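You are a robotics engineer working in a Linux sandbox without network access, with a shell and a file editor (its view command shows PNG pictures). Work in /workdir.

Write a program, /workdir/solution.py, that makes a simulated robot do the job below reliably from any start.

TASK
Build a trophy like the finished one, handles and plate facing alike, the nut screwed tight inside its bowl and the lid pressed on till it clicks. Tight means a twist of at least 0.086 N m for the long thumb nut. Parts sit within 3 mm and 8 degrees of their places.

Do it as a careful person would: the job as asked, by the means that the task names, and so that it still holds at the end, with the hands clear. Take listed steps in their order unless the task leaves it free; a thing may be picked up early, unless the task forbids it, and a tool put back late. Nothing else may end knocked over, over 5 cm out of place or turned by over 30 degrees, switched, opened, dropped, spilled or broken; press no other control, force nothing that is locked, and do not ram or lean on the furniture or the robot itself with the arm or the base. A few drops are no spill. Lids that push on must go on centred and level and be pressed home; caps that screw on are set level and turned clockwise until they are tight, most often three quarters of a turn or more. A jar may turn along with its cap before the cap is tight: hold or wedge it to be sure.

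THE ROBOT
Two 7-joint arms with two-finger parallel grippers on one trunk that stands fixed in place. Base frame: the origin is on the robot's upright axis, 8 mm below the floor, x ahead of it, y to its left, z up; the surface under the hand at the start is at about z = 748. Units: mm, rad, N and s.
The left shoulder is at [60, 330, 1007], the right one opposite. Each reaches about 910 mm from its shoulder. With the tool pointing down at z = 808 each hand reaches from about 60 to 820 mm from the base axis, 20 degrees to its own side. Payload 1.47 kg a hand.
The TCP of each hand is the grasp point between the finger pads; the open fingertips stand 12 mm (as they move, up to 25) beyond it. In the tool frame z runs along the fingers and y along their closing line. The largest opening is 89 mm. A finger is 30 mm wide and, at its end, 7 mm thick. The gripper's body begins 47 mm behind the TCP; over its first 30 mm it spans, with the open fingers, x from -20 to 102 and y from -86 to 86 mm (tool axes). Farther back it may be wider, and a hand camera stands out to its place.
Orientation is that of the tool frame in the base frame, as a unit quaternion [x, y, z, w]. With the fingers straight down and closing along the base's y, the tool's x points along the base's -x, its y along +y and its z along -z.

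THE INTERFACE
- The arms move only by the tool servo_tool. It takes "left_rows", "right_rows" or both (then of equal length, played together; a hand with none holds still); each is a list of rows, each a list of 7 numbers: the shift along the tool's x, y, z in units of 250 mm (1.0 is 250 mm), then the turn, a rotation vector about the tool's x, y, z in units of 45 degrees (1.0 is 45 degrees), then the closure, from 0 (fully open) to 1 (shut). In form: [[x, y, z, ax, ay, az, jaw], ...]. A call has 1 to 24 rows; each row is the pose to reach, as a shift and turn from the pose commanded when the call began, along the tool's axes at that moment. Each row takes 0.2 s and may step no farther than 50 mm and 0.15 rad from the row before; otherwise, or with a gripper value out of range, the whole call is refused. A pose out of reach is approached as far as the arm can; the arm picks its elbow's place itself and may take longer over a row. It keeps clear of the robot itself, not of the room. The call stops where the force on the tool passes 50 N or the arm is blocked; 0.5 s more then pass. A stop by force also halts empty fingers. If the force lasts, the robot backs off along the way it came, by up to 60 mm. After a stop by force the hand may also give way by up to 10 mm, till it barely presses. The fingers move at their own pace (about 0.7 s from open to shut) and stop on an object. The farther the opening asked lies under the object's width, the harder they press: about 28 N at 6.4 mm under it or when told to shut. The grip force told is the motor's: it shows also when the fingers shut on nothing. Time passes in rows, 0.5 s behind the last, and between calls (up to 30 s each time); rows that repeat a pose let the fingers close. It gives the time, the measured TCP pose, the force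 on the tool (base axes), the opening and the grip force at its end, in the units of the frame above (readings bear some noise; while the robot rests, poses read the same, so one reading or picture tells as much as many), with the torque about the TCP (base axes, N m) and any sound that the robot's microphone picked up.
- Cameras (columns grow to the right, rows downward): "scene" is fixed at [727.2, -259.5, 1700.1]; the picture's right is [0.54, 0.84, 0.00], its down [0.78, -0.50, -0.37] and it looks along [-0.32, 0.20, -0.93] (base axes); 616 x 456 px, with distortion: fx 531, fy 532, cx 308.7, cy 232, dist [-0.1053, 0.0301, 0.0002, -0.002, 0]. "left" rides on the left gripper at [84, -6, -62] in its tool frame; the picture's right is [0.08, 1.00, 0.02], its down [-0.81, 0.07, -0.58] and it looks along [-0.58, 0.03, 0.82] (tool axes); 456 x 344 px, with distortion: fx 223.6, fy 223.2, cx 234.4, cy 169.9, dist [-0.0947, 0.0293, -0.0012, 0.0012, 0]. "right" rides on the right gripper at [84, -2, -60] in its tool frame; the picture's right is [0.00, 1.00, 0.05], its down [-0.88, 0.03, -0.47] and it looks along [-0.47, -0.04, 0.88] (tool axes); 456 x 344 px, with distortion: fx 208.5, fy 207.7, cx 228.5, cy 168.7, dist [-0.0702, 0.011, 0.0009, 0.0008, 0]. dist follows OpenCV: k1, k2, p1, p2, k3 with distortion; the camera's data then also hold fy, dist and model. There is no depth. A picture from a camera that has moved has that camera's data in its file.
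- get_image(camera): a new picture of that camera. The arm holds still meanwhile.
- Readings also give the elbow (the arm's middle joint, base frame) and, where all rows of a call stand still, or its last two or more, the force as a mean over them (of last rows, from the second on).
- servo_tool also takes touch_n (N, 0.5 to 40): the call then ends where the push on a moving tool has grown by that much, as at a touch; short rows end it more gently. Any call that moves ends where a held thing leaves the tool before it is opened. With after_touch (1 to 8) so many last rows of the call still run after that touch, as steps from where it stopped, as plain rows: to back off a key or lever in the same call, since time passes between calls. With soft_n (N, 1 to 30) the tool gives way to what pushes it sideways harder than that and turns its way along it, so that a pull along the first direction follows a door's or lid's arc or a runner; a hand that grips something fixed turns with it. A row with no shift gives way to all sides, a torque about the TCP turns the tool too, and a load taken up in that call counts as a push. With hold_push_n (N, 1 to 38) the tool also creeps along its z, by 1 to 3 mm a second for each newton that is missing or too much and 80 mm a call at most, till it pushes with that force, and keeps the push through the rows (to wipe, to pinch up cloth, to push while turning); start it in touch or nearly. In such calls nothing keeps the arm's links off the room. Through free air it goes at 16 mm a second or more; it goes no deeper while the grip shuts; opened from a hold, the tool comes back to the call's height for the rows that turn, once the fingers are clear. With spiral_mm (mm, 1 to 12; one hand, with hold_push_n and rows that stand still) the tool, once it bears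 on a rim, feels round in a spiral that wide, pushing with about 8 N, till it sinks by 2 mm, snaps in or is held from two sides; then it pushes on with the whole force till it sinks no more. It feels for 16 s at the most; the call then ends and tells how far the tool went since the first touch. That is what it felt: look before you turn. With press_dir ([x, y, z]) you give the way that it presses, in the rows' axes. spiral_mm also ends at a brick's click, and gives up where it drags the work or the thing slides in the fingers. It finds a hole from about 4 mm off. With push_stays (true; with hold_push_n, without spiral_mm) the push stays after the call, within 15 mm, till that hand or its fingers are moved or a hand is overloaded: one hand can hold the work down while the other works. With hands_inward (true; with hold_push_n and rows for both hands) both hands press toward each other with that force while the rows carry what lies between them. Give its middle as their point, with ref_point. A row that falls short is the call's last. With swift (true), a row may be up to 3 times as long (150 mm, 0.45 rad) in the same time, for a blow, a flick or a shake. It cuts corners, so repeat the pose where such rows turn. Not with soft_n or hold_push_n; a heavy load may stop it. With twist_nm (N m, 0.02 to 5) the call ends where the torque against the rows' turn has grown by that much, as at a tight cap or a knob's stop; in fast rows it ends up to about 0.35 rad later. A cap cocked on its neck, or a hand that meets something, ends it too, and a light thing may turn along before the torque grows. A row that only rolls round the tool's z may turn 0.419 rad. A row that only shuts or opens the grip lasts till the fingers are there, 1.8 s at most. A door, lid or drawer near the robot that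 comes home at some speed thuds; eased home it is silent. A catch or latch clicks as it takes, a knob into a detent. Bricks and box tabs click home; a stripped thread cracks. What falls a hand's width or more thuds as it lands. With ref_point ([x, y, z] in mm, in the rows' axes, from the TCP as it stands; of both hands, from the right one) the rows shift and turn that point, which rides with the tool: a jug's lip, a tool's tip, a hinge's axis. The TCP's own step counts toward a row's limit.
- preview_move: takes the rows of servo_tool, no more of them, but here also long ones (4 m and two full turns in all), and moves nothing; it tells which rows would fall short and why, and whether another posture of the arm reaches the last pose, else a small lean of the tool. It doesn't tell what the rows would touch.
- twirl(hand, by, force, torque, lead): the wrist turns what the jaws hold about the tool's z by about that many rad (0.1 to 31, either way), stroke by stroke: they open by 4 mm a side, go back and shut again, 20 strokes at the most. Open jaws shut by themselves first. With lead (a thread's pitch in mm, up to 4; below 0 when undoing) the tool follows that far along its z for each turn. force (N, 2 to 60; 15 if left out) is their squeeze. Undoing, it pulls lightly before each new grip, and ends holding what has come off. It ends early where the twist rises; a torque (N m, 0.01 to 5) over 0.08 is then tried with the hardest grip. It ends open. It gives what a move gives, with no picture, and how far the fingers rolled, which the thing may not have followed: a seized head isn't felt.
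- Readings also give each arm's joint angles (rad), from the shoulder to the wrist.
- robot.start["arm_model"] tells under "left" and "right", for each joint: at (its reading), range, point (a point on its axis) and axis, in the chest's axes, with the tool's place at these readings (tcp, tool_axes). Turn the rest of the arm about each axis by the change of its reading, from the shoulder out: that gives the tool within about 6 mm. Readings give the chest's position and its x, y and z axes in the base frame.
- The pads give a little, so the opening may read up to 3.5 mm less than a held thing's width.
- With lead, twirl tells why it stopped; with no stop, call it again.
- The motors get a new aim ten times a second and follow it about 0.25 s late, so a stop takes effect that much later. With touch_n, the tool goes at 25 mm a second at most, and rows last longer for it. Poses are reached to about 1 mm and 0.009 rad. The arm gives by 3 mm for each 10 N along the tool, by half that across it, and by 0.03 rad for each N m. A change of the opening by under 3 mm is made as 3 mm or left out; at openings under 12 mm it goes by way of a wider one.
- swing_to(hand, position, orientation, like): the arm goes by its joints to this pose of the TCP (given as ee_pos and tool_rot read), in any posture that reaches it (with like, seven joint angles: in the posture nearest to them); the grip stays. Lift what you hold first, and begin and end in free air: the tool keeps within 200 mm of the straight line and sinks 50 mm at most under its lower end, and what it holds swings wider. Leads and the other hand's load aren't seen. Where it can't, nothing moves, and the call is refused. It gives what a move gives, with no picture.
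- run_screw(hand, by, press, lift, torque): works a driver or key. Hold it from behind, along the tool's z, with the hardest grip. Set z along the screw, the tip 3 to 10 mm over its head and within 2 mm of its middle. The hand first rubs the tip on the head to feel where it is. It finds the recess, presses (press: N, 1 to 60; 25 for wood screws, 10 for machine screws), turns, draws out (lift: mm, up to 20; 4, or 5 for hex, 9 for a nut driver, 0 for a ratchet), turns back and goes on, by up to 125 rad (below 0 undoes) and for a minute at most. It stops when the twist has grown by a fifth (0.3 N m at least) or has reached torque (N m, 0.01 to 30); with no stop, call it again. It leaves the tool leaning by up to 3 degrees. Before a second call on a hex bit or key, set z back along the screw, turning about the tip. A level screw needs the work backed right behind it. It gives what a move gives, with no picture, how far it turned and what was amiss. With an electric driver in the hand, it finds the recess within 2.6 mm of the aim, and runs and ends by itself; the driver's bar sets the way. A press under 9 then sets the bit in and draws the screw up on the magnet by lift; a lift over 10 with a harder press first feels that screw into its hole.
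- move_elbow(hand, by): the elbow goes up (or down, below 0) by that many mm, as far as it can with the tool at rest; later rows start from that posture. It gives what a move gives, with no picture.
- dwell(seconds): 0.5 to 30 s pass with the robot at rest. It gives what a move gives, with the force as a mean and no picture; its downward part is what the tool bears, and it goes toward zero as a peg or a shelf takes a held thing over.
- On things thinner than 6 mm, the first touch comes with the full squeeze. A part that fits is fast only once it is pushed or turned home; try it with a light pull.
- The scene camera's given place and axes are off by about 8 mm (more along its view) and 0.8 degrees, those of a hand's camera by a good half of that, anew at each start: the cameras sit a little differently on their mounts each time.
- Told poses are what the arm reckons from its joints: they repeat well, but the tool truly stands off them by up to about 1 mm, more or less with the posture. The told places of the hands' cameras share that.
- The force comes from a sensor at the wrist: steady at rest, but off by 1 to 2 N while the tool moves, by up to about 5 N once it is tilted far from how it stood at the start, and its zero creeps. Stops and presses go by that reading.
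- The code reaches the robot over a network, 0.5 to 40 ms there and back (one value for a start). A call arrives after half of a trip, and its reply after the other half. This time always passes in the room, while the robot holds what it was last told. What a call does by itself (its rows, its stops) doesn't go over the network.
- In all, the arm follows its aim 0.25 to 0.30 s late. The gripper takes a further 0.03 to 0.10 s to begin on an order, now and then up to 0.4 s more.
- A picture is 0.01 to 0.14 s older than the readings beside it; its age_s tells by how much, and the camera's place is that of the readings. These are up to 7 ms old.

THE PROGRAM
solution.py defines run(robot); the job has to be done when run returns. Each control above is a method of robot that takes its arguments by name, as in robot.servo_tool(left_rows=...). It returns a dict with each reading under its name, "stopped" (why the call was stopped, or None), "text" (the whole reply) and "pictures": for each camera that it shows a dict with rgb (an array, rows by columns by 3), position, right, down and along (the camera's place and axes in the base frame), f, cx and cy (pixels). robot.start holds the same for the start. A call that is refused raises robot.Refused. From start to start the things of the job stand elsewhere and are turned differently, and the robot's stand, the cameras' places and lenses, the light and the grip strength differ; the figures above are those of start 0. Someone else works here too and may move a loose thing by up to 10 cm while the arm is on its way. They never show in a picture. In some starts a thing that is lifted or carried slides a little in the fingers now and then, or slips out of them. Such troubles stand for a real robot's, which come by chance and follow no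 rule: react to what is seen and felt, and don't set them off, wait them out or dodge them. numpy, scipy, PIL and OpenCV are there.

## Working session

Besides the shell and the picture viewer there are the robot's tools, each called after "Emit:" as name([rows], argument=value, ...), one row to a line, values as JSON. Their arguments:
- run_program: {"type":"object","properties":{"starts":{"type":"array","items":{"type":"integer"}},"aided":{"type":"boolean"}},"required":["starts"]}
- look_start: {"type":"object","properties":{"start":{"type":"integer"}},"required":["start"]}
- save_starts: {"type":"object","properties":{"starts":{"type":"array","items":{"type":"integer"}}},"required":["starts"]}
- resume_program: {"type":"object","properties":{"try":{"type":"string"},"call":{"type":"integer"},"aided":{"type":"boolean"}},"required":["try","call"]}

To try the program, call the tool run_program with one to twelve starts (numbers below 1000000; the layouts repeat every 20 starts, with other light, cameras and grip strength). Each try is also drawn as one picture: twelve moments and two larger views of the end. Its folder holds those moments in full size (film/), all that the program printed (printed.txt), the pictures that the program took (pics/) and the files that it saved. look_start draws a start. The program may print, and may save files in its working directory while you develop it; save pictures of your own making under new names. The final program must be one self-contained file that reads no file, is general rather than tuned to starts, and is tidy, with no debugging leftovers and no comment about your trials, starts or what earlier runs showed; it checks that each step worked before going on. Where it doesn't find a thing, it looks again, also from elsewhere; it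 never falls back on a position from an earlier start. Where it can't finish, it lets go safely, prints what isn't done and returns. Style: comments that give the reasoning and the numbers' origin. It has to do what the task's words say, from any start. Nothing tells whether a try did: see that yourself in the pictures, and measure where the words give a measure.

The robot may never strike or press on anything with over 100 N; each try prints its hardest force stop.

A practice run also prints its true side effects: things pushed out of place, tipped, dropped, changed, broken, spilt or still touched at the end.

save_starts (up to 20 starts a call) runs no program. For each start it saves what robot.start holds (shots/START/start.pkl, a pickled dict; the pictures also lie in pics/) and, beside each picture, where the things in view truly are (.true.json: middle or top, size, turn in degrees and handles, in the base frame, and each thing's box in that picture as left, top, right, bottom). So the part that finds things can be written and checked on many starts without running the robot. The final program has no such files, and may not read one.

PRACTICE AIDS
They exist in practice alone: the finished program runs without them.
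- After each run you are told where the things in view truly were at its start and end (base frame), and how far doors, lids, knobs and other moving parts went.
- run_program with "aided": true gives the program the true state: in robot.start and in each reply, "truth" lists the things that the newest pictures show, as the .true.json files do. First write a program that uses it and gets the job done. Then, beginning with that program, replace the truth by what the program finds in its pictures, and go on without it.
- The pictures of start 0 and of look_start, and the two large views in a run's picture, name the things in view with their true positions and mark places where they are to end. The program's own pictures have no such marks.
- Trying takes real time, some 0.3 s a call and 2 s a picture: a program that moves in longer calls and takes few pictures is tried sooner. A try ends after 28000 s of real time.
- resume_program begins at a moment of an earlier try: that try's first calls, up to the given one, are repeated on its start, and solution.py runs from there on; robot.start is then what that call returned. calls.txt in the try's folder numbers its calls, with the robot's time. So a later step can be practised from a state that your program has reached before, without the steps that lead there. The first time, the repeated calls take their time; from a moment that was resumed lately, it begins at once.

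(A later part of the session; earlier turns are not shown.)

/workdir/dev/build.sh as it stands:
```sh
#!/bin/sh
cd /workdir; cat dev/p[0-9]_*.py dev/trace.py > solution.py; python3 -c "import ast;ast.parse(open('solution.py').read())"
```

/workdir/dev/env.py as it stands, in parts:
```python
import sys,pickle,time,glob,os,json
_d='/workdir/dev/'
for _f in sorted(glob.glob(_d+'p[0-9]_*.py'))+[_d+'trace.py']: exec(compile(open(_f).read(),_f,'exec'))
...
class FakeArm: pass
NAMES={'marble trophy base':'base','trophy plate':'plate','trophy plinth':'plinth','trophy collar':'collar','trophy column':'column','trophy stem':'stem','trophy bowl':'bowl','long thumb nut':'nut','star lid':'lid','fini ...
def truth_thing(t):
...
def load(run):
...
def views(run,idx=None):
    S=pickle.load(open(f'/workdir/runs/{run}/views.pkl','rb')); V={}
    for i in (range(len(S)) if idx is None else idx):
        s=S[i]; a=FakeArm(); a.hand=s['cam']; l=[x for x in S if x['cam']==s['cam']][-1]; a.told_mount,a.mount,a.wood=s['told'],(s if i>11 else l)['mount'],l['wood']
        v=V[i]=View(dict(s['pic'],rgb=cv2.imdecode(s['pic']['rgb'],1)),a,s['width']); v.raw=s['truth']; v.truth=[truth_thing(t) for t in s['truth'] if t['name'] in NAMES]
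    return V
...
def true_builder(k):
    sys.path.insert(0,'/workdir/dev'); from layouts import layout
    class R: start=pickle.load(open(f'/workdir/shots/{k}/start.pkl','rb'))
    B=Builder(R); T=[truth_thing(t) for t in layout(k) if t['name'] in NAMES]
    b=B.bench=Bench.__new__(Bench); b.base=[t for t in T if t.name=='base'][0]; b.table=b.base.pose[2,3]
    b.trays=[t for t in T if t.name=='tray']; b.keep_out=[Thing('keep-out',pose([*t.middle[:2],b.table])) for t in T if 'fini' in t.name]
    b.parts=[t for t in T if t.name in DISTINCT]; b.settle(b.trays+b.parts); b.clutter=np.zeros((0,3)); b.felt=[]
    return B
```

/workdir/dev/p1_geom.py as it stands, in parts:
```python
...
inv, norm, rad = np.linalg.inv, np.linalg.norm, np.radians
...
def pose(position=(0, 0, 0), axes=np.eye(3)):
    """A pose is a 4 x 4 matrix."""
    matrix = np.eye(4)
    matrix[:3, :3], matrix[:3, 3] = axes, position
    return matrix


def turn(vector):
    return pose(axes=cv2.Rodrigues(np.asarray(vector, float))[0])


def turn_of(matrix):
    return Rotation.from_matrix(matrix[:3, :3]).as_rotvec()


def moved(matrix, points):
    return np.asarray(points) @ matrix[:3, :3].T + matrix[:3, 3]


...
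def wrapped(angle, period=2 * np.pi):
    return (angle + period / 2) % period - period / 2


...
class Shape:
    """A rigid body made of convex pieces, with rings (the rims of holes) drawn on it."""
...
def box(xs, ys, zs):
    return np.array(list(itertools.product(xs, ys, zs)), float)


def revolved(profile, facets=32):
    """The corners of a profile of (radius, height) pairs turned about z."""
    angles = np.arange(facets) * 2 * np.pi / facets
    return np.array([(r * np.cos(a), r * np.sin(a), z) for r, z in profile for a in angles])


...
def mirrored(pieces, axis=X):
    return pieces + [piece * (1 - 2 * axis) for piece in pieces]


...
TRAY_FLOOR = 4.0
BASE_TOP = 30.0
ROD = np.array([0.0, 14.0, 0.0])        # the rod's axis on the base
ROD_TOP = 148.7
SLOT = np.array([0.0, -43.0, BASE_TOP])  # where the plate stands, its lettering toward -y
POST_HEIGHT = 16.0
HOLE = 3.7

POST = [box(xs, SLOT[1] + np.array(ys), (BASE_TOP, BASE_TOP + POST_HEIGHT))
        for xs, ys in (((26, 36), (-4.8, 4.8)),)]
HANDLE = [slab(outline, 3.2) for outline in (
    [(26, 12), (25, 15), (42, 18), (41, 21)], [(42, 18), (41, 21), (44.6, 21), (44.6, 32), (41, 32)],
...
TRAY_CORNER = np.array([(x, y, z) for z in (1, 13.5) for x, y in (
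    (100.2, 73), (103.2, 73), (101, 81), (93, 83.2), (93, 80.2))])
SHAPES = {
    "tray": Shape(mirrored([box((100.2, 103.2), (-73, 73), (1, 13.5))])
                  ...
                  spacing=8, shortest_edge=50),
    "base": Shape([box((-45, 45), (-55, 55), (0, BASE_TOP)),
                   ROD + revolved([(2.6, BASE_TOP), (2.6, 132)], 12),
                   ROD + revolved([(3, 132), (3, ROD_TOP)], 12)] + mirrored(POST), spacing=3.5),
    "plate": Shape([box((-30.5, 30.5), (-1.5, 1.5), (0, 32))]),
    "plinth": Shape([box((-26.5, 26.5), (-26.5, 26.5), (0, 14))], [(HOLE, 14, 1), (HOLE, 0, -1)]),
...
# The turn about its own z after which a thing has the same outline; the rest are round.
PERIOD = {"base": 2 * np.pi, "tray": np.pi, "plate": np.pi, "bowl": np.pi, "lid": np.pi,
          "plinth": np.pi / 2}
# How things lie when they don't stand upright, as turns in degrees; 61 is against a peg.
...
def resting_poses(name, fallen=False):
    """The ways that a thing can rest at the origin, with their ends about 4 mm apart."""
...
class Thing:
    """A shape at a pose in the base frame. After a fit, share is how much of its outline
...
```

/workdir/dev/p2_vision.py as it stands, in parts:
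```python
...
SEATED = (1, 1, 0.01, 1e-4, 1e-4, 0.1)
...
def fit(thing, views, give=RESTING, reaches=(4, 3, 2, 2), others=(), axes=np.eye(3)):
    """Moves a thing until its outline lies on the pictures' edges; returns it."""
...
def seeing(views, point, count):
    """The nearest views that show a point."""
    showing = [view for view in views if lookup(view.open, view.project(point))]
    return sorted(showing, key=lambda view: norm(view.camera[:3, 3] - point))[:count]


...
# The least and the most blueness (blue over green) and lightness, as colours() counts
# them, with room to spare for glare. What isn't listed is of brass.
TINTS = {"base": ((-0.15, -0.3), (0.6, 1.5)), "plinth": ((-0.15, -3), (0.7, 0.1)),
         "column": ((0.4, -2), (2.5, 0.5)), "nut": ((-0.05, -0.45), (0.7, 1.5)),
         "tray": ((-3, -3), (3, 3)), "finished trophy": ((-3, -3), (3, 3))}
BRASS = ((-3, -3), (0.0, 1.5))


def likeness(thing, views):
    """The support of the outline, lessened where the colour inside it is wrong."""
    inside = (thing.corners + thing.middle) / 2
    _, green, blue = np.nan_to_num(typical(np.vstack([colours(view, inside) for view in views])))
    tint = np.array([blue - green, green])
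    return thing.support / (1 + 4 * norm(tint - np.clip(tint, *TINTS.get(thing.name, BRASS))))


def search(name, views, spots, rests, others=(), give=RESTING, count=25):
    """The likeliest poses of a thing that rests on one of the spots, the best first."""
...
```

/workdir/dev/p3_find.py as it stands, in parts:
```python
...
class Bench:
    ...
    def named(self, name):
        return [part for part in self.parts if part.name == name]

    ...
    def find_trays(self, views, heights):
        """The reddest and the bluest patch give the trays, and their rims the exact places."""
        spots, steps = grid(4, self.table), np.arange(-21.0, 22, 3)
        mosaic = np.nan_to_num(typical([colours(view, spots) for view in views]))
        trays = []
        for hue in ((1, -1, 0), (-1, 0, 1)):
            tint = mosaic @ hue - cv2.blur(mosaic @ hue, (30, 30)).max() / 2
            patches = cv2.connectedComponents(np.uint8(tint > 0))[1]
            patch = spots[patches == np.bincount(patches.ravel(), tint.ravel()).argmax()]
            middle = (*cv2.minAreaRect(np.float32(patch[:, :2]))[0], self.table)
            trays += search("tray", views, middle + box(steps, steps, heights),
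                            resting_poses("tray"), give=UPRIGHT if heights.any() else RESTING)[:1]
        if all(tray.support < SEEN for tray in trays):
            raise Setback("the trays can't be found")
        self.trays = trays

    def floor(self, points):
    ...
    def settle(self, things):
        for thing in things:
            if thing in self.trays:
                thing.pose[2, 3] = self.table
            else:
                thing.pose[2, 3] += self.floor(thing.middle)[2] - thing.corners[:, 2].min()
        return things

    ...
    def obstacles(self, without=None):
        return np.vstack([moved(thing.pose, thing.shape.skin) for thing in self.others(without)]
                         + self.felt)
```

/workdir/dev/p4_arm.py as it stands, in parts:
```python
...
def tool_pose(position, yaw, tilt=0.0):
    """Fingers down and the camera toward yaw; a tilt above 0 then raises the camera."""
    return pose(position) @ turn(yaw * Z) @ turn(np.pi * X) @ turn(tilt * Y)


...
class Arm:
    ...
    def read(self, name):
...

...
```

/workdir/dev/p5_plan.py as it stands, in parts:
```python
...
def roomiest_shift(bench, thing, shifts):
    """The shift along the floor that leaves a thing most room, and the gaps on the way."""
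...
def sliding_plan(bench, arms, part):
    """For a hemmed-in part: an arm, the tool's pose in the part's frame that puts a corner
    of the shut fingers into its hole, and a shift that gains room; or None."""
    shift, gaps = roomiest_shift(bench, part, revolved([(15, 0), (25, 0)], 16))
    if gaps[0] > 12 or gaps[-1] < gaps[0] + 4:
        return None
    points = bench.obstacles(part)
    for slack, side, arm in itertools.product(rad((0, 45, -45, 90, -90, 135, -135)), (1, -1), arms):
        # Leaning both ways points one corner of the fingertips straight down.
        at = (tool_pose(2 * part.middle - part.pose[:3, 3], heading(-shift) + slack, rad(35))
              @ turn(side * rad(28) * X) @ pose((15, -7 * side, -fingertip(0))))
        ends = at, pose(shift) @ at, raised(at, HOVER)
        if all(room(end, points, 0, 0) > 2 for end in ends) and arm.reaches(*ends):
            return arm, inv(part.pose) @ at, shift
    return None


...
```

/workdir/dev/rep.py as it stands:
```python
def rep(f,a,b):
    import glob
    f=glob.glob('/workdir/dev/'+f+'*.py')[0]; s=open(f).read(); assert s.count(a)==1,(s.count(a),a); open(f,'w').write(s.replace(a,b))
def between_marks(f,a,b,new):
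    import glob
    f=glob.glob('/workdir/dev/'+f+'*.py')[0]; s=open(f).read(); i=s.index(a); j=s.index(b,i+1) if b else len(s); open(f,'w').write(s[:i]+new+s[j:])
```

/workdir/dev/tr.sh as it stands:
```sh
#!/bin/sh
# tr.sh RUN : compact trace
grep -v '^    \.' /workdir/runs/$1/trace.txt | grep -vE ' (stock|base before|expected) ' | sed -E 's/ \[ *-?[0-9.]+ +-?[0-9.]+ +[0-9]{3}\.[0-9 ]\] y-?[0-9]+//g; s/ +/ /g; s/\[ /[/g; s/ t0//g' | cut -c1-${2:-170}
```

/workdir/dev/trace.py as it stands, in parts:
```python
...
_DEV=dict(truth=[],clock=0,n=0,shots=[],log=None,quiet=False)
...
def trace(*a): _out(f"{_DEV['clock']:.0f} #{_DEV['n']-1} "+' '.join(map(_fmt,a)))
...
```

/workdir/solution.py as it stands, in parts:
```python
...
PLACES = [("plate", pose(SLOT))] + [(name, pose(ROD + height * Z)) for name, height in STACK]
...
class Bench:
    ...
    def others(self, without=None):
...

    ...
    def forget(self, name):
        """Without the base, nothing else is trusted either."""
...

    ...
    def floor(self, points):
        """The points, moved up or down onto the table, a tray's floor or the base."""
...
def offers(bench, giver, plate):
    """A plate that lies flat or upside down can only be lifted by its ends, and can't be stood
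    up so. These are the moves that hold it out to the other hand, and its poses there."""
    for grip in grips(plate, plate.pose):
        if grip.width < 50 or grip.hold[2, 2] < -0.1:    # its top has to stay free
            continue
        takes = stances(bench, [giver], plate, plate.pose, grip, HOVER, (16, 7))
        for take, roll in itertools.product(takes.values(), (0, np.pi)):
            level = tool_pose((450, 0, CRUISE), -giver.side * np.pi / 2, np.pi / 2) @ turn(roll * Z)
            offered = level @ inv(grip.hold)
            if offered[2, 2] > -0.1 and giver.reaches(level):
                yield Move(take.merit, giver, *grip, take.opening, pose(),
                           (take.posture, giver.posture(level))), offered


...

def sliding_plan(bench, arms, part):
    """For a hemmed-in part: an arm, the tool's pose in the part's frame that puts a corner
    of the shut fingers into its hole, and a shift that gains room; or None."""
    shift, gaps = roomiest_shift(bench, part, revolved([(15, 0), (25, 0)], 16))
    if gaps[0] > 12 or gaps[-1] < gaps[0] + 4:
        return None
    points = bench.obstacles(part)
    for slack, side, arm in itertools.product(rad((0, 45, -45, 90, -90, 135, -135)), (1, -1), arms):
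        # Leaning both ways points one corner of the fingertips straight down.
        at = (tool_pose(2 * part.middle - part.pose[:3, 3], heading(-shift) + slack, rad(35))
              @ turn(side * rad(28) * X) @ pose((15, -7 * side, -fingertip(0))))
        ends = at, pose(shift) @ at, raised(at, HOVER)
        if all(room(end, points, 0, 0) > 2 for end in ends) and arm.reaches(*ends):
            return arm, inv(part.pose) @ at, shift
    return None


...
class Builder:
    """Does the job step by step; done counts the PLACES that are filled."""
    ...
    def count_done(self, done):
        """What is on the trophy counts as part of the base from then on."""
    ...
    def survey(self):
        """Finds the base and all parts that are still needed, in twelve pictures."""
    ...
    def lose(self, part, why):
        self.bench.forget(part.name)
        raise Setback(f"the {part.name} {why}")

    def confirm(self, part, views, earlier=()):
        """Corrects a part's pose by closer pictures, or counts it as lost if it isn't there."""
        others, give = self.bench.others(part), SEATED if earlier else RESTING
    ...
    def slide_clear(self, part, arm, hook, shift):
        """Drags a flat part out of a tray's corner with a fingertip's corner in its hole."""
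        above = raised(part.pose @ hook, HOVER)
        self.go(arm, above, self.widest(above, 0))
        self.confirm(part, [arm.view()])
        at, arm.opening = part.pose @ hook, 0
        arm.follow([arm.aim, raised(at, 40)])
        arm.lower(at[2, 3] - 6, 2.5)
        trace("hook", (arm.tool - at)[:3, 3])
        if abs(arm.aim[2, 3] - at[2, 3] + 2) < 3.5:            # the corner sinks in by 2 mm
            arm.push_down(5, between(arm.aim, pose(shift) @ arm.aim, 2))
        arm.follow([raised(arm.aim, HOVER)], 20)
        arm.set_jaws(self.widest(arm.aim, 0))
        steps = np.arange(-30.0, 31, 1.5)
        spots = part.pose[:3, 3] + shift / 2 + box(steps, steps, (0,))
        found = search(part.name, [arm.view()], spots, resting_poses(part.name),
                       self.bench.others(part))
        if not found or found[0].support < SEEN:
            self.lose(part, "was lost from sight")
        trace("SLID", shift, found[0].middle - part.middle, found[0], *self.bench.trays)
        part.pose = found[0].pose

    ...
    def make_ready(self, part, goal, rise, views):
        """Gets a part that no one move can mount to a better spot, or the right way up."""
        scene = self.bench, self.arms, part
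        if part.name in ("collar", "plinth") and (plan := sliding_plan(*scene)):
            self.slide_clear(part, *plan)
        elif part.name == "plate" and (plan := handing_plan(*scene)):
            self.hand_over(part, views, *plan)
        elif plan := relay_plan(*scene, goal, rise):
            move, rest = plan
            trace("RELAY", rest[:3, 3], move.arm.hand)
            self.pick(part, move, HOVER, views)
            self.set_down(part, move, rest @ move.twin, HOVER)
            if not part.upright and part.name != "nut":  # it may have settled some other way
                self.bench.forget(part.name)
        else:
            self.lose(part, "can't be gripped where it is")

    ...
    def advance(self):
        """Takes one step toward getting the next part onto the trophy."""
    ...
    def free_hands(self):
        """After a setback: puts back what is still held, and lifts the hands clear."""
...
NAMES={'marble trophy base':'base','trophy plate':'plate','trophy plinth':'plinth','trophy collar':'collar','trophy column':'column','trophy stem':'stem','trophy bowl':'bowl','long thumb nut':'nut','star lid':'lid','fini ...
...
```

```bash
cd /workdir && export OMP_NUM_THREADS=1 OPENBLAS_NUM_THREADS=1 && cat > /tmp/e.py <<'EOF'
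import sys; sys.path.insert(0,'/workdir/dev')
from rep import *
rep('p1','''POST = [box(xs, SLOT[1] + np.array(ys), (BASE_TOP, BASE_TOP + POST_HEIGHT))
        for xs, ys in (((26, 36), (-4.8, 4.8)),)]
''','''POSTS = mirrored([box((26, 36), (-4.8, 4.8), (0, POST_HEIGHT))])
''')
rep('p1','''                   ROD + revolved([(3, 132), (3, ROD_TOP)], 12)] + mirrored(POST), spacing=3.5),
''','''                   ROD + revolved([(3, 132), (3, ROD_TOP)], 12), *(SLOT + POSTS)], spacing=3.5),
    "holder": Shape(POSTS),
''')
rep('p1','''PERIOD = {"base": 2 * np.pi, "tray": np.pi, "plate": np.pi, "bowl": np.pi, "lid": np.pi,
          "plinth": np.pi / 2}''','''PERIOD = {"base": 2 * np.pi, "tray": np.pi, "holder": np.pi, "plate": np.pi, "bowl": np.pi,
          "lid": np.pi, "plinth": np.pi / 2}''')
between_marks('p2','# them, with room to spare for glare.','def likeness','''# them, with room to spare for glare.
TINTS = {"base": ((-0.15, -0.3), (0.6, 1.5)), "plinth": ((-0.15, -3), (0.7, 0.1)),
         "column": ((0.4, -2), (2.5, 0.5)), "nut": ((-0.05, -0.45), (0.7, 1.5)),
         **dict.fromkeys(("plate", "collar", "stem", "bowl", "lid"), ((-3, -3), (0.0, 1.5)))}


''')
rep('p2','''*TINTS.get(thing.name, BRASS)''','''*TINTS.get(thing.name, (-3, 3))''')
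EOF
python3 /tmp/e.py; cat > dev/t44.py <<'EOF'
exec(open('/workdir/dev/env.py').read())
from multiprocessing import Pool
cv2.setNumThreads(1)
def one(a):
    run,first=a.split(':'); first=int(first); _DEV['quiet']=True
    V=list(views(run,range(first,first+12)).values())
    B=true_builder(int(run.split('start')[1])%20); b=B.bench; b.table=float(re.search(r'SURVEY (\S+)',open(f'runs/{run}/trace.txt').read())[1])
    b.base=None; b.find_trays(V,np.zeros(1)); red=b.trays[0]
    spots=moved(red.pose,box(np.arange(-66,67,3),np.arange(-75,76,3),(TRAY_FLOOR,))); t0=time.time()
    F=search('holder',V,spots,resting_poses('holder'),b.trays)
    return f'{a} {time.time()-t0:.1f}s '+' '.join(f'{f.support:.2f} {(inv(red.pose)@f.pose)[:2,3].round(0)} {np.degrees(wrapped(turn_of(inv(red.pose)@f.pose)[2],np.pi)):.0f};' for f in F[:3])
for o in Pool(2).imap(one,sys.argv[1:]): print(o,flush=True)
EOF
python3 dev/t44.py 027_start{57,29,3,86,82,65}:{0,16} 026_start{57,29,71,78,87,93}:16 024_start{100,101,102,104,112,119}:0
```

```text
027_start57:0 0.8s 0.42 [-45. -41.] 0; 0.33 [ 62. -10.] -17; 0.29 [63. -5.] -7;
027_start57:16 0.8s 0.44 [-45. -42.] 0; 0.29 [ 17. -46.] -7; 0.29 [63. -9.] -13;
027_start29:0 0.9s 0.41 [-42. -43.] 1; 0.27 [-43. -33.] 18; 0.26 [-15. -11.] -84;
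027_start29:16 0.9s 0.34 [-45. -42.] -0; 0.31 [-47. -26.] 27; 0.29 [  4. -31.] -43;
027_start3:0 0.9s 0.41 [-45. -41.] 0; 0.31 [ 15. -41.] -0; 0.30 [ 43. -54.] -80;
027_start3:16 0.8s 0.36 [-45. -42.] 1; 0.30 [ 66. -15.] 14; 0.28 [ 15. -41.] 1;
027_start86:0 0.9s 0.37 [-45. -43.] -0; 0.27 [ 16. -34.] 16; 0.25 [ 16. -45.] -5;
027_start86:16 0.8s 0.36 [-45. -43.] 1; 0.27 [ 17. -45.] -5; 0.26 [-13. -12.] 88;
027_start82:0 1.0s 0.33 [-45. -41.] 1; 0.31 [ 70. -57.] 8; 0.27 [ 10. -69.] 15;
027_start82:16 0.8s 0.35 [-44. -41.] 0; 0.27 [ 10. -67.] 11; 0.27 [ 39. -48.] -84;
027_start65:0 0.9s 0.34 [-45. -43.] 0; 0.28 [ 17. -46.] -7; 0.28 [ 13. -59.] -85;
027_start65:16 0.8s 0.35 [-44. -41.] 2; 0.28 [ 21. -17.] -90; 0.27 [ 20. -17.] -88;
026_start57:16 0.8s 0.41 [-45. -42.] 1; 0.31 [ 1. -6.] 7; 0.28 [2. 9.] -20;
026_start29:16 0.8s 0.27 [ -2. -37.] -27; 0.25 [-46. -42.] -0; 0.25 [ 55. -61.] -19;
026_start71:16 0.8s 0.33 [-43. -40.] -1; 0.27 [-15. -14.] 9; 0.24 [-42. -53.] 22;
026_start78:16 0.8s 0.36 [41. 42.] 1; 0.28 [-13.  27.] 2; 0.28 [-15.  35.] 17;
026_start87:16 0.7s 0.40 [47. 43.] 0; 0.34 [-12.  55.] -25; 0.33 [47. 49.] -10;
026_start93:16 0.8s 0.35 [43. 42.] 1; 0.26 [43. 34.] -16; 0.26 [22. 72.] 74;
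024_start100:0 0.7s 0.30 [19. 46.] 31; 0.28 [-14.  21.] 36; 0.28 [44. 42.] -0;
024_start101:0 0.8s 0.36 [-45. -41.] 1; 0.32 [ 16. -32.] 16; 0.28 [ 47. -54.] -89;
024_start102:0 0.9s 0.36 [-44. -41.] 1; 0.27 [37. 13.] 87; 0.27 [ 10. -68.] 13;
024_start104:0 0.8s 0.38 [-44. -41.] 1; 0.29 [ 12. -20.] 40; 0.28 [  9. -16.] 31;
024_start112:0 0.8s 0.42 [-45. -41.] 0; 0.29 [ 19. -46.] -9; 0.29 [ 54. -21.] 86;
024_start119:0 1.0s 0.44 [45. 43.] -0; 0.32 [-16.  43.] 1; 0.32 [67. 59.] -86;
```

```bash
cd /workdir && export OMP_NUM_THREADS=1 OPENBLAS_NUM_THREADS=1 && cat > /tmp/e.py <<'EOF'
import sys; sys.path.insert(0,'/workdir/dev')
from rep import *
between_marks('p1','''SHAPES = {''','''    "base": Shape(''','''RIMS = (mirrored([box((100.2, 103.2), (-73, 73), (1, 13.5))])
        + mirrored([box((-93, 93), (80.2, 83.2), (1, 13.5))] + mirrored([TRAY_CORNER]), Y))
SHAPES = {
    "blue tray": Shape(RIMS, spacing=8, shortest_edge=50),
    "red tray": Shape([*RIMS, *(HOLDER + POSTS)], spacing=8, shortest_edge=50),
''')
rep('p1','''POST_HEIGHT = 16.0
''','''HOLDER = np.array([45, 42, TRAY_FLOOR])  # the red tray has the same two posts for it
POST_HEIGHT = 16.0
''')
rep('p1','''PERIOD = {"base": 2 * np.pi, "tray": np.pi, "holder": np.pi, "plate": np.pi, "bowl": np.pi,
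          "lid": np.pi, "plinth": np.pi / 2}''','''PERIOD = {"base": 2 * np.pi, "plinth": np.pi / 2,
          **dict.fromkeys(("red tray", "blue tray", "holder", "plate", "bowl", "lid"), np.pi)}''')
rep('p3','''        for hue in ((1, -1, 0), (-1, 0, 1)):''','''        for name, hue in (("red tray", (1, -1, 0)), ("blue tray", (-1, 0, 1))):''')
rep('p3','''            trays += search("tray", views, middle + box(steps, steps, heights),
                            resting_poses("tray"), give''','''            trays += search(name, views, middle + box(steps, steps, heights),
                            resting_poses(name), give''')
rep('p3','''        self.trays = trays
''','''        self.trays, red = trays, trays[0]
        red.pose = max(red.pose, red.pose @ turn(np.pi * Z), key=lambda at: fit(
            Thing("holder", at @ pose(HOLDER)), seeing(views, red.middle, 8), SEATED).support)
''')
EOF
python3 /tmp/e.py; sed -i "s/'red trophy parts tray':'tray','blue trophy parts tray':'tray'/'red trophy parts tray':'red tray','blue trophy parts tray':'blue tray'/" dev/env.py dev/trace.py; sed -i "s/b.trays=\[t for t in T if t.name=='tray'\]/b.trays=sorted([t for t in T if 'tray' in t.name],key=lambda t:t.name)[::-1]/" dev/env.py
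cat > dev/t44.py <<'EOF'
exec(open('/workdir/dev/env.py').read())
from multiprocessing import Pool
cv2.setNumThreads(1)
def one(a):
    run,first=a.split(':'); first=int(first); _DEV['quiet']=True
    V=list(views(run,range(first,first+12)).values())
    B=true_builder(int(run.split('start')[1])%20); b=B.bench; b.table=float(re.search(r'SURVEY (\S+)',open(f'runs/{run}/trace.txt').read())[1]); T=b.trays[0].pose
    b.base=None; b.find_trays(V,np.zeros(1)); red=b.trays[0]
    return f'{a[9:]} '+' '.join(f'{fit(Thing("holder", at @ pose(HOLDER)), seeing(V, red.middle, 8), SEATED).support:.2f}' for at in (red.pose,red.pose@turn(np.pi*Z)))+f' {np.degrees(turn_of(inv(T)@red.pose)[2]):.0f};'
print(' '.join(Pool(2).imap(one,sys.argv[1:])))
EOF
python3 dev/t44.py 027_start{57,29,3,86,82,65}:{0,16} 026_start{57,29,71,78,87,93}:16 024_start{100,101,102,103,104,107,109,111,112,119}:0 021_start{63,64,68,69,75}:0
```

```text
57:0 0.41 0.04 0; 57:16 0.44 0.06 -0; 29:0 0.40 0.11 -1; 29:16 0.34 0.08 -0; 3:0 0.41 0.04 -0; 3:16 0.36 0.04 -0; 86:0 0.36 0.07 -0; 86:16 0.38 0.06 -1; 82:0 0.33 0.06 0; 82:16 0.36 0.07 -0; 65:0 0.34 0.06 0; 65:16 0.36 0.08 0; 57:16 0.41 0.04 -0; 29:16 0.26 0.08 -1; 71:16 0.34 0.06 0; 78:16 0.30 0.10 -0; 87:16 0.40 0.06 0; 93:16 0.35 0.06 -1; 100:0 0.28 0.03 -1; 101:0 0.36 0.05 0; 102:0 0.36 0.07 0; 103:0 0.45 0.06 -0; 104:0 0.38 0.01 -0; 107:0 0.41 0.08 0; 109:0 0.37 0.11 -0; 111:0 0.34 0.06 -0; 112:0 0.42 0.08 -0; 119:0 0.41 0.04 -0; 63:0 0.43 0.05 -0; 64:0 0.37 0.03 -0; 68:0 0.41 0.07 0; 69:0 0.38 0.06 -1; 75:0 0.43 0.06 0;
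```

```bash
cd /workdir && export OMP_NUM_THREADS=1 OPENBLAS_NUM_THREADS=1; cat dev/t8.py | head -30; rm -f /tmp/t38_*; python3 dev/t38.py 027_start29:16:plate 027_start86:16:plate 027_start86:51:plate 027_start57:30:plate 026_start57:16:plate 2>&1 | cut -c1-130
```

```text
"planner on the true layouts"
exec(open('/workdir/dev/env.py').read())
sys.path.insert(0,'/workdir/dev'); from layouts import layout
from multiprocessing import Pool
def one(k):
    class R: start=pickle.load(open(f'shots/{k}/start.pkl','rb'))
    arms=[Arm(R,'left'),Arm(R,'right')]; L=layout(k); T=[truth_thing(t) for t in L if t['name'] in NAMES]
    b=Bench.__new__(Bench); b.base=[t for t in T if t.name=='base'][0]; b.table=b.base.pose[2,3]
    b.trays=b.settle if 0 else [t for t in T if t.name=='tray']; b.keep_out=[Thing('keep-out',pose([*t.middle[:2],b.table])) for t in T if 'fini' in t.name]
    b.parts=[t for t in T if t.name in DISTINCT]; b.settle(b.trays+b.parts); b.clutter=np.zeros((0,3)); b.felt=[]; out=[]; t0=time.time()
    for name,place in PLACES:
        P=[p for p in b.parts if p.name==name]
        if P:
            part=P[0]; goal=b.base.pose@place; rise={'plate':46,'lid':177}.get(name,ROD_TOP)+25-place[2,3]
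            if name=='nut': goal=raised(goal,6)
            for flip in range(2 if name=='nut' and part.pose[2,2]<.5 else 1):
                if flip: part.pose=part.pose@pose(40*Z)@turn(np.pi*X)
                M=moves(b,arms,part,part.pose,HOVER,goal,rise)
                if M: m=M[0]; out.append(f"{name[:4]} {m.arm.hand[0]}{m.merit:.0f}/{np.degrees(np.arcsin(m.hold[2,0])):.0f}")
                else: out.append(f"{name[:4]} NONE"+('' if any(stances(b,arms,part,part.pose,g,HOVER,(16,7)) for g in grips(part,part.pose)) else '!!'))
            b.parts.remove(part)
        b.base.shape=Shape(b.base.shape.pieces+[moved(place,p) for p in SHAPES[name].pieces])
    return f"{k} t{time.time()-t0:.0f} "+'|'.join(out)
for o in Pool(2).imap(one,range(20)): print(o,flush=True)
29 E[ 0.69 -0.46  0.77] t90 up[ 0.  1. -0.] grips 14 takes 2 direct 0 relay w32 0->0 up -0.0 9s
29 E[ 0.69 -0.46  0.77] t90 up[-0.  1.  0.] grips 14 takes 2 direct 0 relay w32 0->0 up 0.0 9s
86 E[-0.45 -0.6  -0.68] t62 up[-0.    0.87  0.48] grips 24 takes 0 direct 0 NONE 8s
86 E[-0.45 -0.6  -0.68] t62 up[ 0.    0.87 -0.48] grips 38 takes 0 direct 0 NONE 7s
86 E[ 0.08 -1.59 -1.25] t90 up[-0.  1.  0.] grips 14 takes 2 direct 0 HAND left m0.6 up1.0 cam1 [ 0.25  0.01 -0.    2.37  1.75  1.
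86 E[ 0.08 -1.59 -1.25] t90 up[ 0.  1. -0.] grips 14 takes 2 direct 0 HAND left m0.6 up1.0 cam1 [ 0.25  0.01 -0.    2.37  1.75  1.
57 E[-0.36  0.34  0.29] t93 up[ 0.23  0.97 -0.05] grips 34 takes 4 direct 0 HAND left m-0.7 up1.0 cam1 [ 0.25  0.01 -0.    2.37  1
57 E[-0.36  0.34  0.29] t93 up[-0.23  0.97  0.05] grips 34 takes 2 direct 0 HAND left m-0.7 up1.0 cam-1 [ 0.25  0.01 -0.    2.37  
57 E[-0.19 -1.41  0.44] t90 up[-0.  1.  0.] grips 14 takes 2 direct 0 HAND left m6.1 up1.0 cam1 [ 0.25  0.01 -0.    2.37  1.75  1.
57 E[-0.19 -1.41  0.44] t90 up[ 0.  1. -0.] grips 14 takes 2 direct 0 HAND left m6.1 up1.0 cam-1 [ 0.25  0.01 -0.    2.37  1.75  1
```

```bash
cd /workdir && ls dev | tr '\n' ' '; ls runs/025_start112; ls -t dev/*.py | head -12 | tr '\n' ' '; grep -l "start.pkl\|arm_model" dev/*.py; for s in 86 57 29; do grep -n -m3 -B1 -A3 -E "^ *(4[5-9]|5[0-9])[ :.]" runs/027_start$s/calls.txt | cut -c1-100 | head -3; done; sed -n 48,62p runs/027_start86/calls.txt | cut -c1-90
```

```text
build.sh cal0.py env.py f_dropall.py f_droponce.py f_plateonly.py f_slide.py fallen.pkl final.sh fingers.pkl fr.sh layouts.py lib0.py lib1.py mont.py nuts.pkl old_p6_ctx3.txt ortho.py p1_geom.py p2_vision.py p3_find.py p4_arm.py p5_plan.py p6_task.py plates.pkl plates2.pkl rep.py sheet.py short.sh t1.py t10.py t11.py t12.py t13.py t14.py t15.py t16.py t17.py t18.py t19.py t2.py t20.py t21.py t22.py t23.pkl t23.py t24.py t25.py t26.py t27.py t28.py t29.py t3.py t30.py t31.py t32.py t33.py t34.py t35.py t36.py t37.py t38.py t39.py t4.py t40.py t41.py t42.py t43.py t44.py t45.py t46.py t47.py t5.py t6.py t7.py t8.py t9.py tr.sh trace.py true_mounts.pkl truecal.py x_head.py calls.txt
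film
film.png
pics
printed.txt
solution.py
dev/t44.py dev/env.py dev/trace.py dev/p3_find.py dev/p1_geom.py dev/p2_vision.py dev/t16.py dev/t43.py dev/p4_arm.py dev/p6_task.py dev/f_plateonly.py dev/p5_plan.py dev/env.py
dev/lib1.py
dev/mont.py
dev/p4_arm.py
dev/t7.py
dev/t8.py
44-44 105.3 s servo_tool
45:45 106.4 s servo_tool
46:46 107.8 s servo_tool
44-44 107.5 s servo_tool
45:45 108.6 s servo_tool
46:46 109.6 s servo_tool
44-44 107.9 s servo_tool
45:45 110.1 s servo_tool
46:46 110.8 s servo_tool
48 109.8 s servo_tool
49 110.8 s servo_tool
50 112.5 s servo_tool
51 115.2 s swing_to
52 117.5 s servo_tool
53 117.6 s get_image
54 119.1 s swing_to
55 119.1 s get_image
56 120.7 s swing_to
57 120.7 s get_image
58 123.8 s swing_to
59 123.8 s get_image
60 126.2 s swing_to
61 126.2 s get_image
62 131.7 s swing_to
```

```bash
cd /workdir && export OMP_NUM_THREADS=1 OPENBLAS_NUM_THREADS=1 && cat > /tmp/e.py <<'EOF'
import sys; sys.path.insert(0,'/workdir/dev')
from rep import *
rep('p5','''    """For a hemmed-in part: an arm, the tool's pose in the part's frame that puts a corner
    of the shut fingers into its hole, and a shift that gains room; or None."""''','''    """For a flat part that is hemmed in: an arm, the tool's pose in the part's frame that puts
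    a corner of the shut fingers on its middle, and a shift that gains room; or None."""''')
rep('p5','''    points = bench.obstacles(part)
    for slack, side, arm in''','''    points, top = bench.obstacles(part), part.middle + np.ptp(part.shape.corners, 0).min() / 2 * Z
    for slack, side, arm in''')
rep('p5','''tool_pose(2 * part.middle - part.pose[:3, 3], heading''','''tool_pose(top, heading''')
EOF
python3 /tmp/e.py; cat > dev/t43.py <<'EOF'
exec(open('/workdir/dev/env.py').read())
for a in sys.argv[1:]:
    run,first=a.split(':'); first=int(first); _DEV['quiet']=True
    B=true_builder(int(run.split('start')[1])%20); b=B.bench; b.table=float(re.search(r'SURVEY (\S+)',open(f'runs/{run}/trace.txt').read())[1])
    b.base.pose[2,3]=b.table; b.settle(b.trays)
    P,b.clutter,b.bare=pickle.load(open(f'/tmp/t38_{run}_{first}.pkl','rb')); b.parts=[Thing(*p) for p in P]; b.felt=[]
    part=b.named('plate')[0]
    print(a,*roomiest_shift(b,part,revolved([(15,0),(25,0)],16)),bool(sliding_plan(b,B.arms,part)))
EOF
python3 dev/t43.py 027_start29:16 027_start86:16 027_start86:51 027_start57:30 026_start57:16
```

```text
027_start29:16 [ 5.74 13.86  0.  ] [ 2.66  5.5   8.33  9.5  10.37 10.8 ] True
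027_start86:16 [ -0. -15.   0.] [-0.07  2.01  4.05  5.2   6.9   5.74] True
027_start86:51 [  5.74 -13.86   0.  ] [2.4  3.6  4.8  5.99 5.92 4.72] False
027_start57:30 [23.1  -9.57  0.  ] [-0.08  0.52  1.12  1.73  2.33  2.94] False
026_start57:16 [-9.57 23.1   0.  ] [ 1.46  2.42  4.6   9.56 10.92 10.18] True
```

```bash
cd /workdir && export OMP_NUM_THREADS=1 OPENBLAS_NUM_THREADS=1 && cat > /tmp/e.py <<'EOF'
import sys; sys.path.insert(0,'/workdir/dev')
from rep import *
rep('p5','''def sliding_plan(bench, arms, part):''','''def sliding_plan(bench, arms, part, lengths):''')
rep('p5','''revolved([(15, 0), (25, 0)], 16))''','''revolved([(length, 0) for length in lengths], 16))''')
rep('p5','''        if grip.width < 50 or grip.hold[2, 2] < -0.1:    # its top has to stay free
            continue
''','''        # The pads must be on the middle of its ends to bear the turn, and leave its top free.
        aside = moved(inv(grip.hold), plate.shape.middle)[0]
        if grip.width < 50 or abs(aside) > 10 or grip.hold[2, 2] < -0.1:
            continue
''')
rep('p6','''(plan := sliding_plan(*scene)):''','''(plan := sliding_plan(*scene, (15, 25))):''')
rep('p6','''                self.bench.forget(part.name)
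        else:
            self.lose(part, "can't be gripped where it is")''','''                self.bench.forget(part.name)
        elif part.name == "plate" and (plan := sliding_plan(*scene, (15, 30, 45))):
            self.slide_clear(part, *plan)
        else:
            self.lose(part, "can't be gripped where it is")''')
rep('p6','''        """Drags a flat part out of a tray's corner with a fingertip's corner in its hole."""''','''        """Drags a flat part with a fingertip's corner, which goes into its hole if it has one."""''')
rep('p6','''        if abs(arm.aim[2, 3] - at[2, 3] + 2) < 3.5:            # the corner sinks in by 2 mm''','''        if -5.5 < arm.aim[2, 3] - at[2, 3] < 3:                # a hole takes 2 mm of the corner''')
rep('p6','''spots, resting_poses(part.name),
                       self.bench.others(part))''','''self.bench.floor(spots),
                       resting_poses(part.name, fallen=True), self.bench.others(part))''')
rep('p6','''spots = part.pose[:3, 3] + shift / 2''','''spots = part.middle + shift / 2''')
EOF
python3 /tmp/e.py; cat > dev/mkresume.py <<'EOF'
"mkresume.py START [done]: appends a shim so that a dev build can be resumed"
import pickle,sys,json
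m=pickle.load(open(f'/workdir/shots/{int(sys.argv[1])%20}/start.pkl','rb'))['arm_model']
print(f'''
def _run(robot):
    robot.start.setdefault('arm_model',{json.loads(json.dumps(m,default=lambda a:a.tolist()))!r})
    robot.start['pictures']={{h:robot.get_image(camera=h)['pictures'][h] for h in ('left','right')}}
    B=Builder(robot); B.survey(); B.count_done({sys.argv[2] if len(sys.argv)>2 else 0}); d=B.done
    T=[t for s in _DEV['shots'] for t in s['truth'] if NAMES.get(t['name'])==PLACES[d][0]]; B.last_held=pose(T[0]['centre']); B.bench.forget(PLACES[d][0])
    for _ in range(7):
        try: B.advance()
        except Setback as e:
            trace('SETBACK',e); print(e); B.free_hands()
        if B.done>d: print('DONE'); break
''')
EOF
sh dev/build.sh; python3 dev/mkresume.py 86 >> solution.py; python3 -c "
import pickle,numpy as np
a,b=[pickle.load(open(f'shots/{k}/start.pkl','rb'))['arm_model'] for k in (6,17)]
print(a['left']['at'],b['left']['at'],a['left']['tcp'],b['left']['tcp'])"; sed -n 49,55p runs/027_start57/calls.txt
```

```text
[0.64472, -0.1035, -0.12235, 1.98043, -0.01274, 1.26397, -2.61433] [0.83723, -0.20036, -0.36792, 2.16979, -0.07924, 1.16029, -2.6344] [449.7, 108.7, 20.4] [438.0, 151.3, -15.8]
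49 115.1 s servo_tool
50 116.6 s swing_to
51 116.6 s get_image
52 118.3 s swing_to
53 118.3 s get_image
54 120.5 s swing_to
55 120.5 s get_image
```

Emit:
resume_program(try="027_start86", call=52, aided=true)

```text
start 86: the program ran to its end; ended at 578 s after 200 calls; force stops 0; side effects: none; picture: runs/028_start86/film.png
truly, at the start (base frame, mm): marble trophy base middle [611.0, -125.0, 812.0], turned -150.0 degrees; trophy plate middle [556.0, 59.0, 757.0], turned 159.0 degrees; trophy plinth middle [599.0, 108.0, 748.0], turned -28.0 degrees; trophy collar middle [514.0, 143.0, 745.0], turned -129.0 degrees; trophy column middle [507.0, 91.0, 762.0], turned 36.0 degrees; trophy collar middle [422.0, -284.0, 745.0], turned 26.0 degrees; trophy stem middle [442.0, -351.0, 753.0], turned -51.0 degrees; trophy bowl middle [514.0, -259.0, 759.0], turned -148.0 degrees; long thumb nut middle [458.0, -393.0, 761.0], turned -168.0 degrees; star lid middle [528.0, -354.0, 772.0], turned 118.0 degrees; red trophy parts tray middle [548.0, 102.0, 746.0], turned -113.0 degrees; blue trophy parts tray middle [478.0, -322.0, 744.0], turned -84.0 degrees; paint brush middle [607.0, -361.0, 743.0], turned 97.0 degrees; paint brush middle [654.0, -373.0, 743.0], turned 82.0 degrees; finished trophy middle [690.0, 268.0, 846.0], turned -149.0 degrees; wooden door plaque middle [766.0, -343.0, 743.0], turned 99.0 degrees
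truly, at the end (base frame, mm): marble trophy base middle [611.0, -125.0, 812.0], turned -150.0 degrees; trophy plate middle [555.0, 68.0, 750.0], turned 142.0 degrees; trophy plinth middle [600.0, 108.0, 748.0], turned -27.0 degrees; trophy collar middle [515.0, 143.0, 745.0], turned -129.0 degrees; trophy column middle [508.0, 91.0, 762.0], turned 36.0 degrees; trophy stem middle [442.0, -351.0, 753.0], turned -51.0 degrees; long thumb nut middle [458.0, -393.0, 761.0], turned -168.0 degrees; star lid middle [528.0, -354.0, 772.0], turned 118.0 degrees; red trophy parts tray middle [548.0, 102.0, 746.0], turned -113.0 degrees; greeting card middle [771.0, 118.0, 738.0], turned -105.0 degrees; finished trophy middle [690.0, 268.0, 846.0], turned -149.0 degrees; award card middle [783.0, -133.0, 739.0], turned -97.0 degrees; award card middle [783.0, -133.0, 739.0], turned -99.0 degrees; award card middle [783.0, -133.0, 738.0], turned -101.0 degrees; greeting card middle [829.0, 250.0, 738.0], turned -98.0 degrees; blue trophy parts tray middle [478.0, -322.0, 744.0], turned -84.0 degrees
clock 578 real 497 pics 52
```

Emit:
resume_program(try="027_start57", call=49, aided=true)

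```text
start 57: the program ran to its end; ended at 720 s after 243 calls; force stops 0; side effects: none; picture: runs/029_start57/film.png
truly, at the start (base frame, mm): marble trophy base middle [563.0, -82.0, 817.0], turned -114.0 degrees; trophy plate middle [556.0, 91.0, 763.0], turned -76.0 degrees; trophy plinth middle [558.0, 184.0, 754.0], turned -5.0 degrees; trophy collar middle [472.0, 171.0, 751.0], turned 75.0 degrees; trophy column middle [512.0, 97.0, 768.0], turned -180.0 degrees; trophy collar middle [397.0, -211.0, 751.0], turned -109.0 degrees; trophy stem middle [384.0, -267.0, 759.0], turned 85.0 degrees; trophy bowl middle [457.0, -246.0, 765.0], turned -77.0 degrees; long thumb nut middle [425.0, -348.0, 755.0], turned 148.0 degrees; star lid middle [471.0, -447.0, 773.0], turned -153.0 degrees; blue trophy parts tray middle [441.0, -273.0, 750.0], turned -98.0 degrees; red trophy parts tray middle [538.0, 133.0, 752.0], turned -82.0 degrees; paint brush middle [634.0, -355.0, 748.0], turned 81.0 degrees; paint brush middle [663.0, -327.0, 748.0], turned 84.0 degrees
truly, at the end (base frame, mm): marble trophy base middle [563.0, -82.0, 817.0], turned -114.0 degrees; trophy plate middle [564.0, 13.0, 753.0], turned 85.0 degrees; trophy plinth middle [558.0, 184.0, 754.0], turned -5.0 degrees; trophy collar middle [472.0, 171.0, 751.0], turned 75.0 degrees; trophy column middle [512.0, 97.0, 768.0], turned -180.0 degrees; trophy collar middle [397.0, -211.0, 751.0], turned -109.0 degrees; trophy stem middle [384.0, -267.0, 759.0], turned 85.0 degrees; trophy bowl middle [457.0, -246.0, 765.0], turned -77.0 degrees; long thumb nut middle [425.0, -348.0, 755.0], turned 148.0 degrees; star lid middle [471.0, -447.0, 773.0], turned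 -153.0 degrees; red trophy parts tray middle [538.0, 133.0, 752.0], turned -82.0 degrees; award card middle [781.0, -82.0, 745.0], turned -95.0 degrees; award card middle [781.0, -82.0, 744.0], turned -97.0 degrees; award card middle [781.0, -82.0, 743.0], turned -99.0 degrees; greeting card middle [799.0, 138.0, 743.0], turned -54.0 degrees; blue trophy parts tray middle [441.0, -273.0, 750.0], turned -98.0 degrees
truly, parts that move: glue gun stand switch turns from -12 (shut) to 12 (open) degrees: -12 at the start, -12 to -12 on the way, -12 at the end
the hand met something on its way to the plate
the plate isn't where it was
the plate isn't where it was
the plate isn't where it was
clock 720 real 797 pics 82
```

```bash
cd /workdir && for r in 028_start86 029_start57; do echo == $r; sh dev/tr.sh $r 130 | grep -vE "SURVEY|inspect"; done; grep -A3 -m1 " hook " runs/028_start86/trace.txt | cut -c1-250
```

```text
== 028_start86
273 #25 confirm <plate 0.67 t61 E[-0.6 -0.6 -0.4] t62 dy0> 0.67
288 #26 confirm <plate 0.67 t119 E[-1.3 -1.2 -0.4] t62 dy-0> 0.70
296 #26 hook [1.2 0.3 -1.5]
302 #27 SLID [-0. -15. 0.] [0.2 -0. -0. ] <plate 0.70 t61 E[-1.1 -1.4 -0.4] t62 dy-1> <red tray 0.66 E[-0. -0.2 0. ] dy-0> <blue t
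318 #29 confirm <plate 0.71 t61 E[-0.8 -0.3 -0.4] t62 dy-0> 0.70
335 #30 confirm <plate 0.67 t119 E[-1. -1.2 -0.4] t62 dy-1> 0.71
343 #30 hook [0.9 0.4 -1.6]
349 #31 SLID [-0. -15. 0.] [0. 0.3 -0. ] <plate 0.70 t61 E[-0.9 -1. -0.4] t63 dy0> <red tray 0.66 E[-0. -0.2 0. ] dy-0> <blue tray
367 #33 confirm <plate 0.67 t61 E[-0.4 -0.1 -0.4] t63 dy1> 0.66
382 #34 confirm <plate 0.69 t119 E[-0.8 -1.3 -0.4] t63 dy0> 0.72
390 #34 hook [0.8 0.6 -1.2]
395 #35 SLID [-0. -15. 0.] [-0.1 0.4 -0. ] <plate 0.68 t61 E[-0.9 -1.1 -0.4] t63 dy-0> <red tray 0.66 E[-0. -0.2 0. ] dy-0> <blue 
411 #37 confirm <plate 0.65 t61 E[-0.3 -0.5 -0.4] t63 dy1> 0.63
428 #38 confirm <plate 0.66 t119 E[-0.9 -1.4 -0.4] t63 dy0> 0.71
435 #38 hook [0.2 -0.2 -1.9]
441 #39 SLID [-0. -15. 0.] [-0.1 0.4 -0. ] <plate 0.68 t61 E[-1. -1.2 -0.4] t63 dy-0> <red tray 0.66 E[-0. -0.2 0. ] dy-0> <blue t
457 #41 confirm <plate 0.71 t61 E[-0.7 -0.7 -0.4] t63 dy1> 0.71
474 #42 confirm <plate 0.78 t119 E[-1.4 -0.3 -0.4] t63 dy-0> 0.80
481 #42 hook [0.5 -1.1 -0.2]
487 #43 SLID [5.7 -13.9 0. ] [0.5 0.2 -0. ] <plate 0.76 t61 E[-1. -0. -0.4] t63 dy-0> <red tray 0.66 E[-0. -0.2 0. ] dy-0> <blue t
502 #45 confirm <plate 0.73 t61 E[-0.3 -0.5 -0.4] t63 dy1> 0.72
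518 #46 confirm <plate 0.70 t119 E[-0.6 -1.5 -0.4] t63 dy-0> 0.73
526 #46 hook [0.3 0.6 -1.7]
531 #47 SLID [-0. -15. 0.] [-0.2 0.4 -0. ] <plate 0.69 t61 E[-0.7 -1.3 -0.4] t63 dy-0> <red tray 0.66 E[-0. -0.2 0. ] dy-0> <blue 
549 #49 confirm <plate 0.64 t61 E[-0.1 -0.6 -0.4] t63 dy1> 0.61
566 #50 confirm <plate 0.65 t119 E[-0.4 -1.4 -0.4] t63 dy-0> 0.71
573 #50 hook [0.4 0.3 -1.5]
578 #51 SLID [-0. -15. 0.] [-0.1 0.5 -0. ] <plate 0.74 t61 E[-0.4 -1. -0.4] t63 dy-0> <red tray 0.66 E[-0. -0.2 0. ] dy-0> <blue t
== 029_start57
266 #25 confirm <plate 0.36 t90 E[1.4 0.8 -8.6] t93 dy-122> 0.34
266 #25 RELAY [414. -89.1 744.4] left
279 #26 confirm <plate 0.53 t90 E[3.5 0.5 -8.6] t93 dy153> 0.64
286 #26 SETBACK the hand met something on its way to the plate
309 #28 confirm <plate 0.33 t90 E[1.7 1. -8.6] t93 dy-162> 0.32
309 #28 SETBACK the plate isn't where it was
399 #42 confirm <plate 0.64 t87 E[-0.4 -0.3 0.2] t93 dy104> 0.67
417 #43 confirm <plate 0.93 t93 E[-0.5 0.4 0.2] t93 dy104> 0.94
424 #43 hook [0.1 -0.3 -1.4]
432 #44 SLID [41.6 -17.2 0. ] [0.5 -0.4 -8.8] <plate 0.69 t90 E[-1. -0. -8.6] t93 dy-44> <red tray 0.67 E[-0.6 0.1 0.4] dy1> <blue
454 #46 confirm <plate 0.33 t90 E[-1.5 0.5 -8.6] t93 dy-58> 0.30
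454 #46 SETBACK the plate isn't where it was
545 #60 confirm <plate 0.73 t85 E[-0.9 0.1 0.4] t93 dy110> 0.72
561 #61 confirm <plate 0.93 t95 E[-0.3 0.1 0.4] t93 dy109> 0.93
569 #61 hook [0.3 -0. -1.7]
577 #62 SLID [41.6 -17.2 0. ] [-0.6 -0.3 -9. ] <plate 0.69 t90 E[-0.9 -0.2 -8.6] t93 dy-69> <red tray 0.69 E[0.4 -0. 0.4] dy0> <bl
598 #64 confirm <plate 0.36 t90 E[-1.8 0.6 -8.6] t93 dy-70> 0.33
598 #64 RELAY [414. -89.6 744.4] left
612 #65 confirm <plate 0.34 t90 E[-1.6 0.5 -8.6] t93 dy-67> 0.31
612 #65 SETBACK the plate isn't where it was
699 #79 confirm <plate 0.37 t90 E[1. 0.4 -8.6] t93 dy-105> 0.35
710 #80 confirm <plate 0.75 t90 E[2. 0.6 -8.6] t93 dy-11> 0.78
716 #80 hook [0.4 -0.2 7.7]
720 #81 SLID [41.6 -17.2 0. ] [-0.7 -0. -0. ] <plate 0.68 t90 E[1.3 0.6 -8.6] t93 dy18> <red tray 0.67 E[-0.4 -0.1 0.4] dy1> <blue
296 #26 hook [ 1.2  0.3 -1.5]
    . 298.1 r [559.6  50.  772.5] e[ 0.7  0.3 -5.9] r2 F[0.  0.3 2.6] w0.0 q[ 0.4  1.   0.   1.2  0.7  1.3 -1.6] ['hold_push_n'] 
    . 299.5 r [559.8  49.6 841.4] e[ 0.2 -0.4 -1.1] r2 F[ 0.2  0.2 -0.2] w0.0 q[ 0.4  0.9  0.   1.2  0.7  1.4 -1.6]  
    . 301.9 r [559.4  49.6 842. ] e[-0.2 -0.4 -0.5] r2 F[ 0.6 -0.1  0.8] w88.8 q[ 0.4  0.9  0.   1.2  0.7  1.4 -1.6]  
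```

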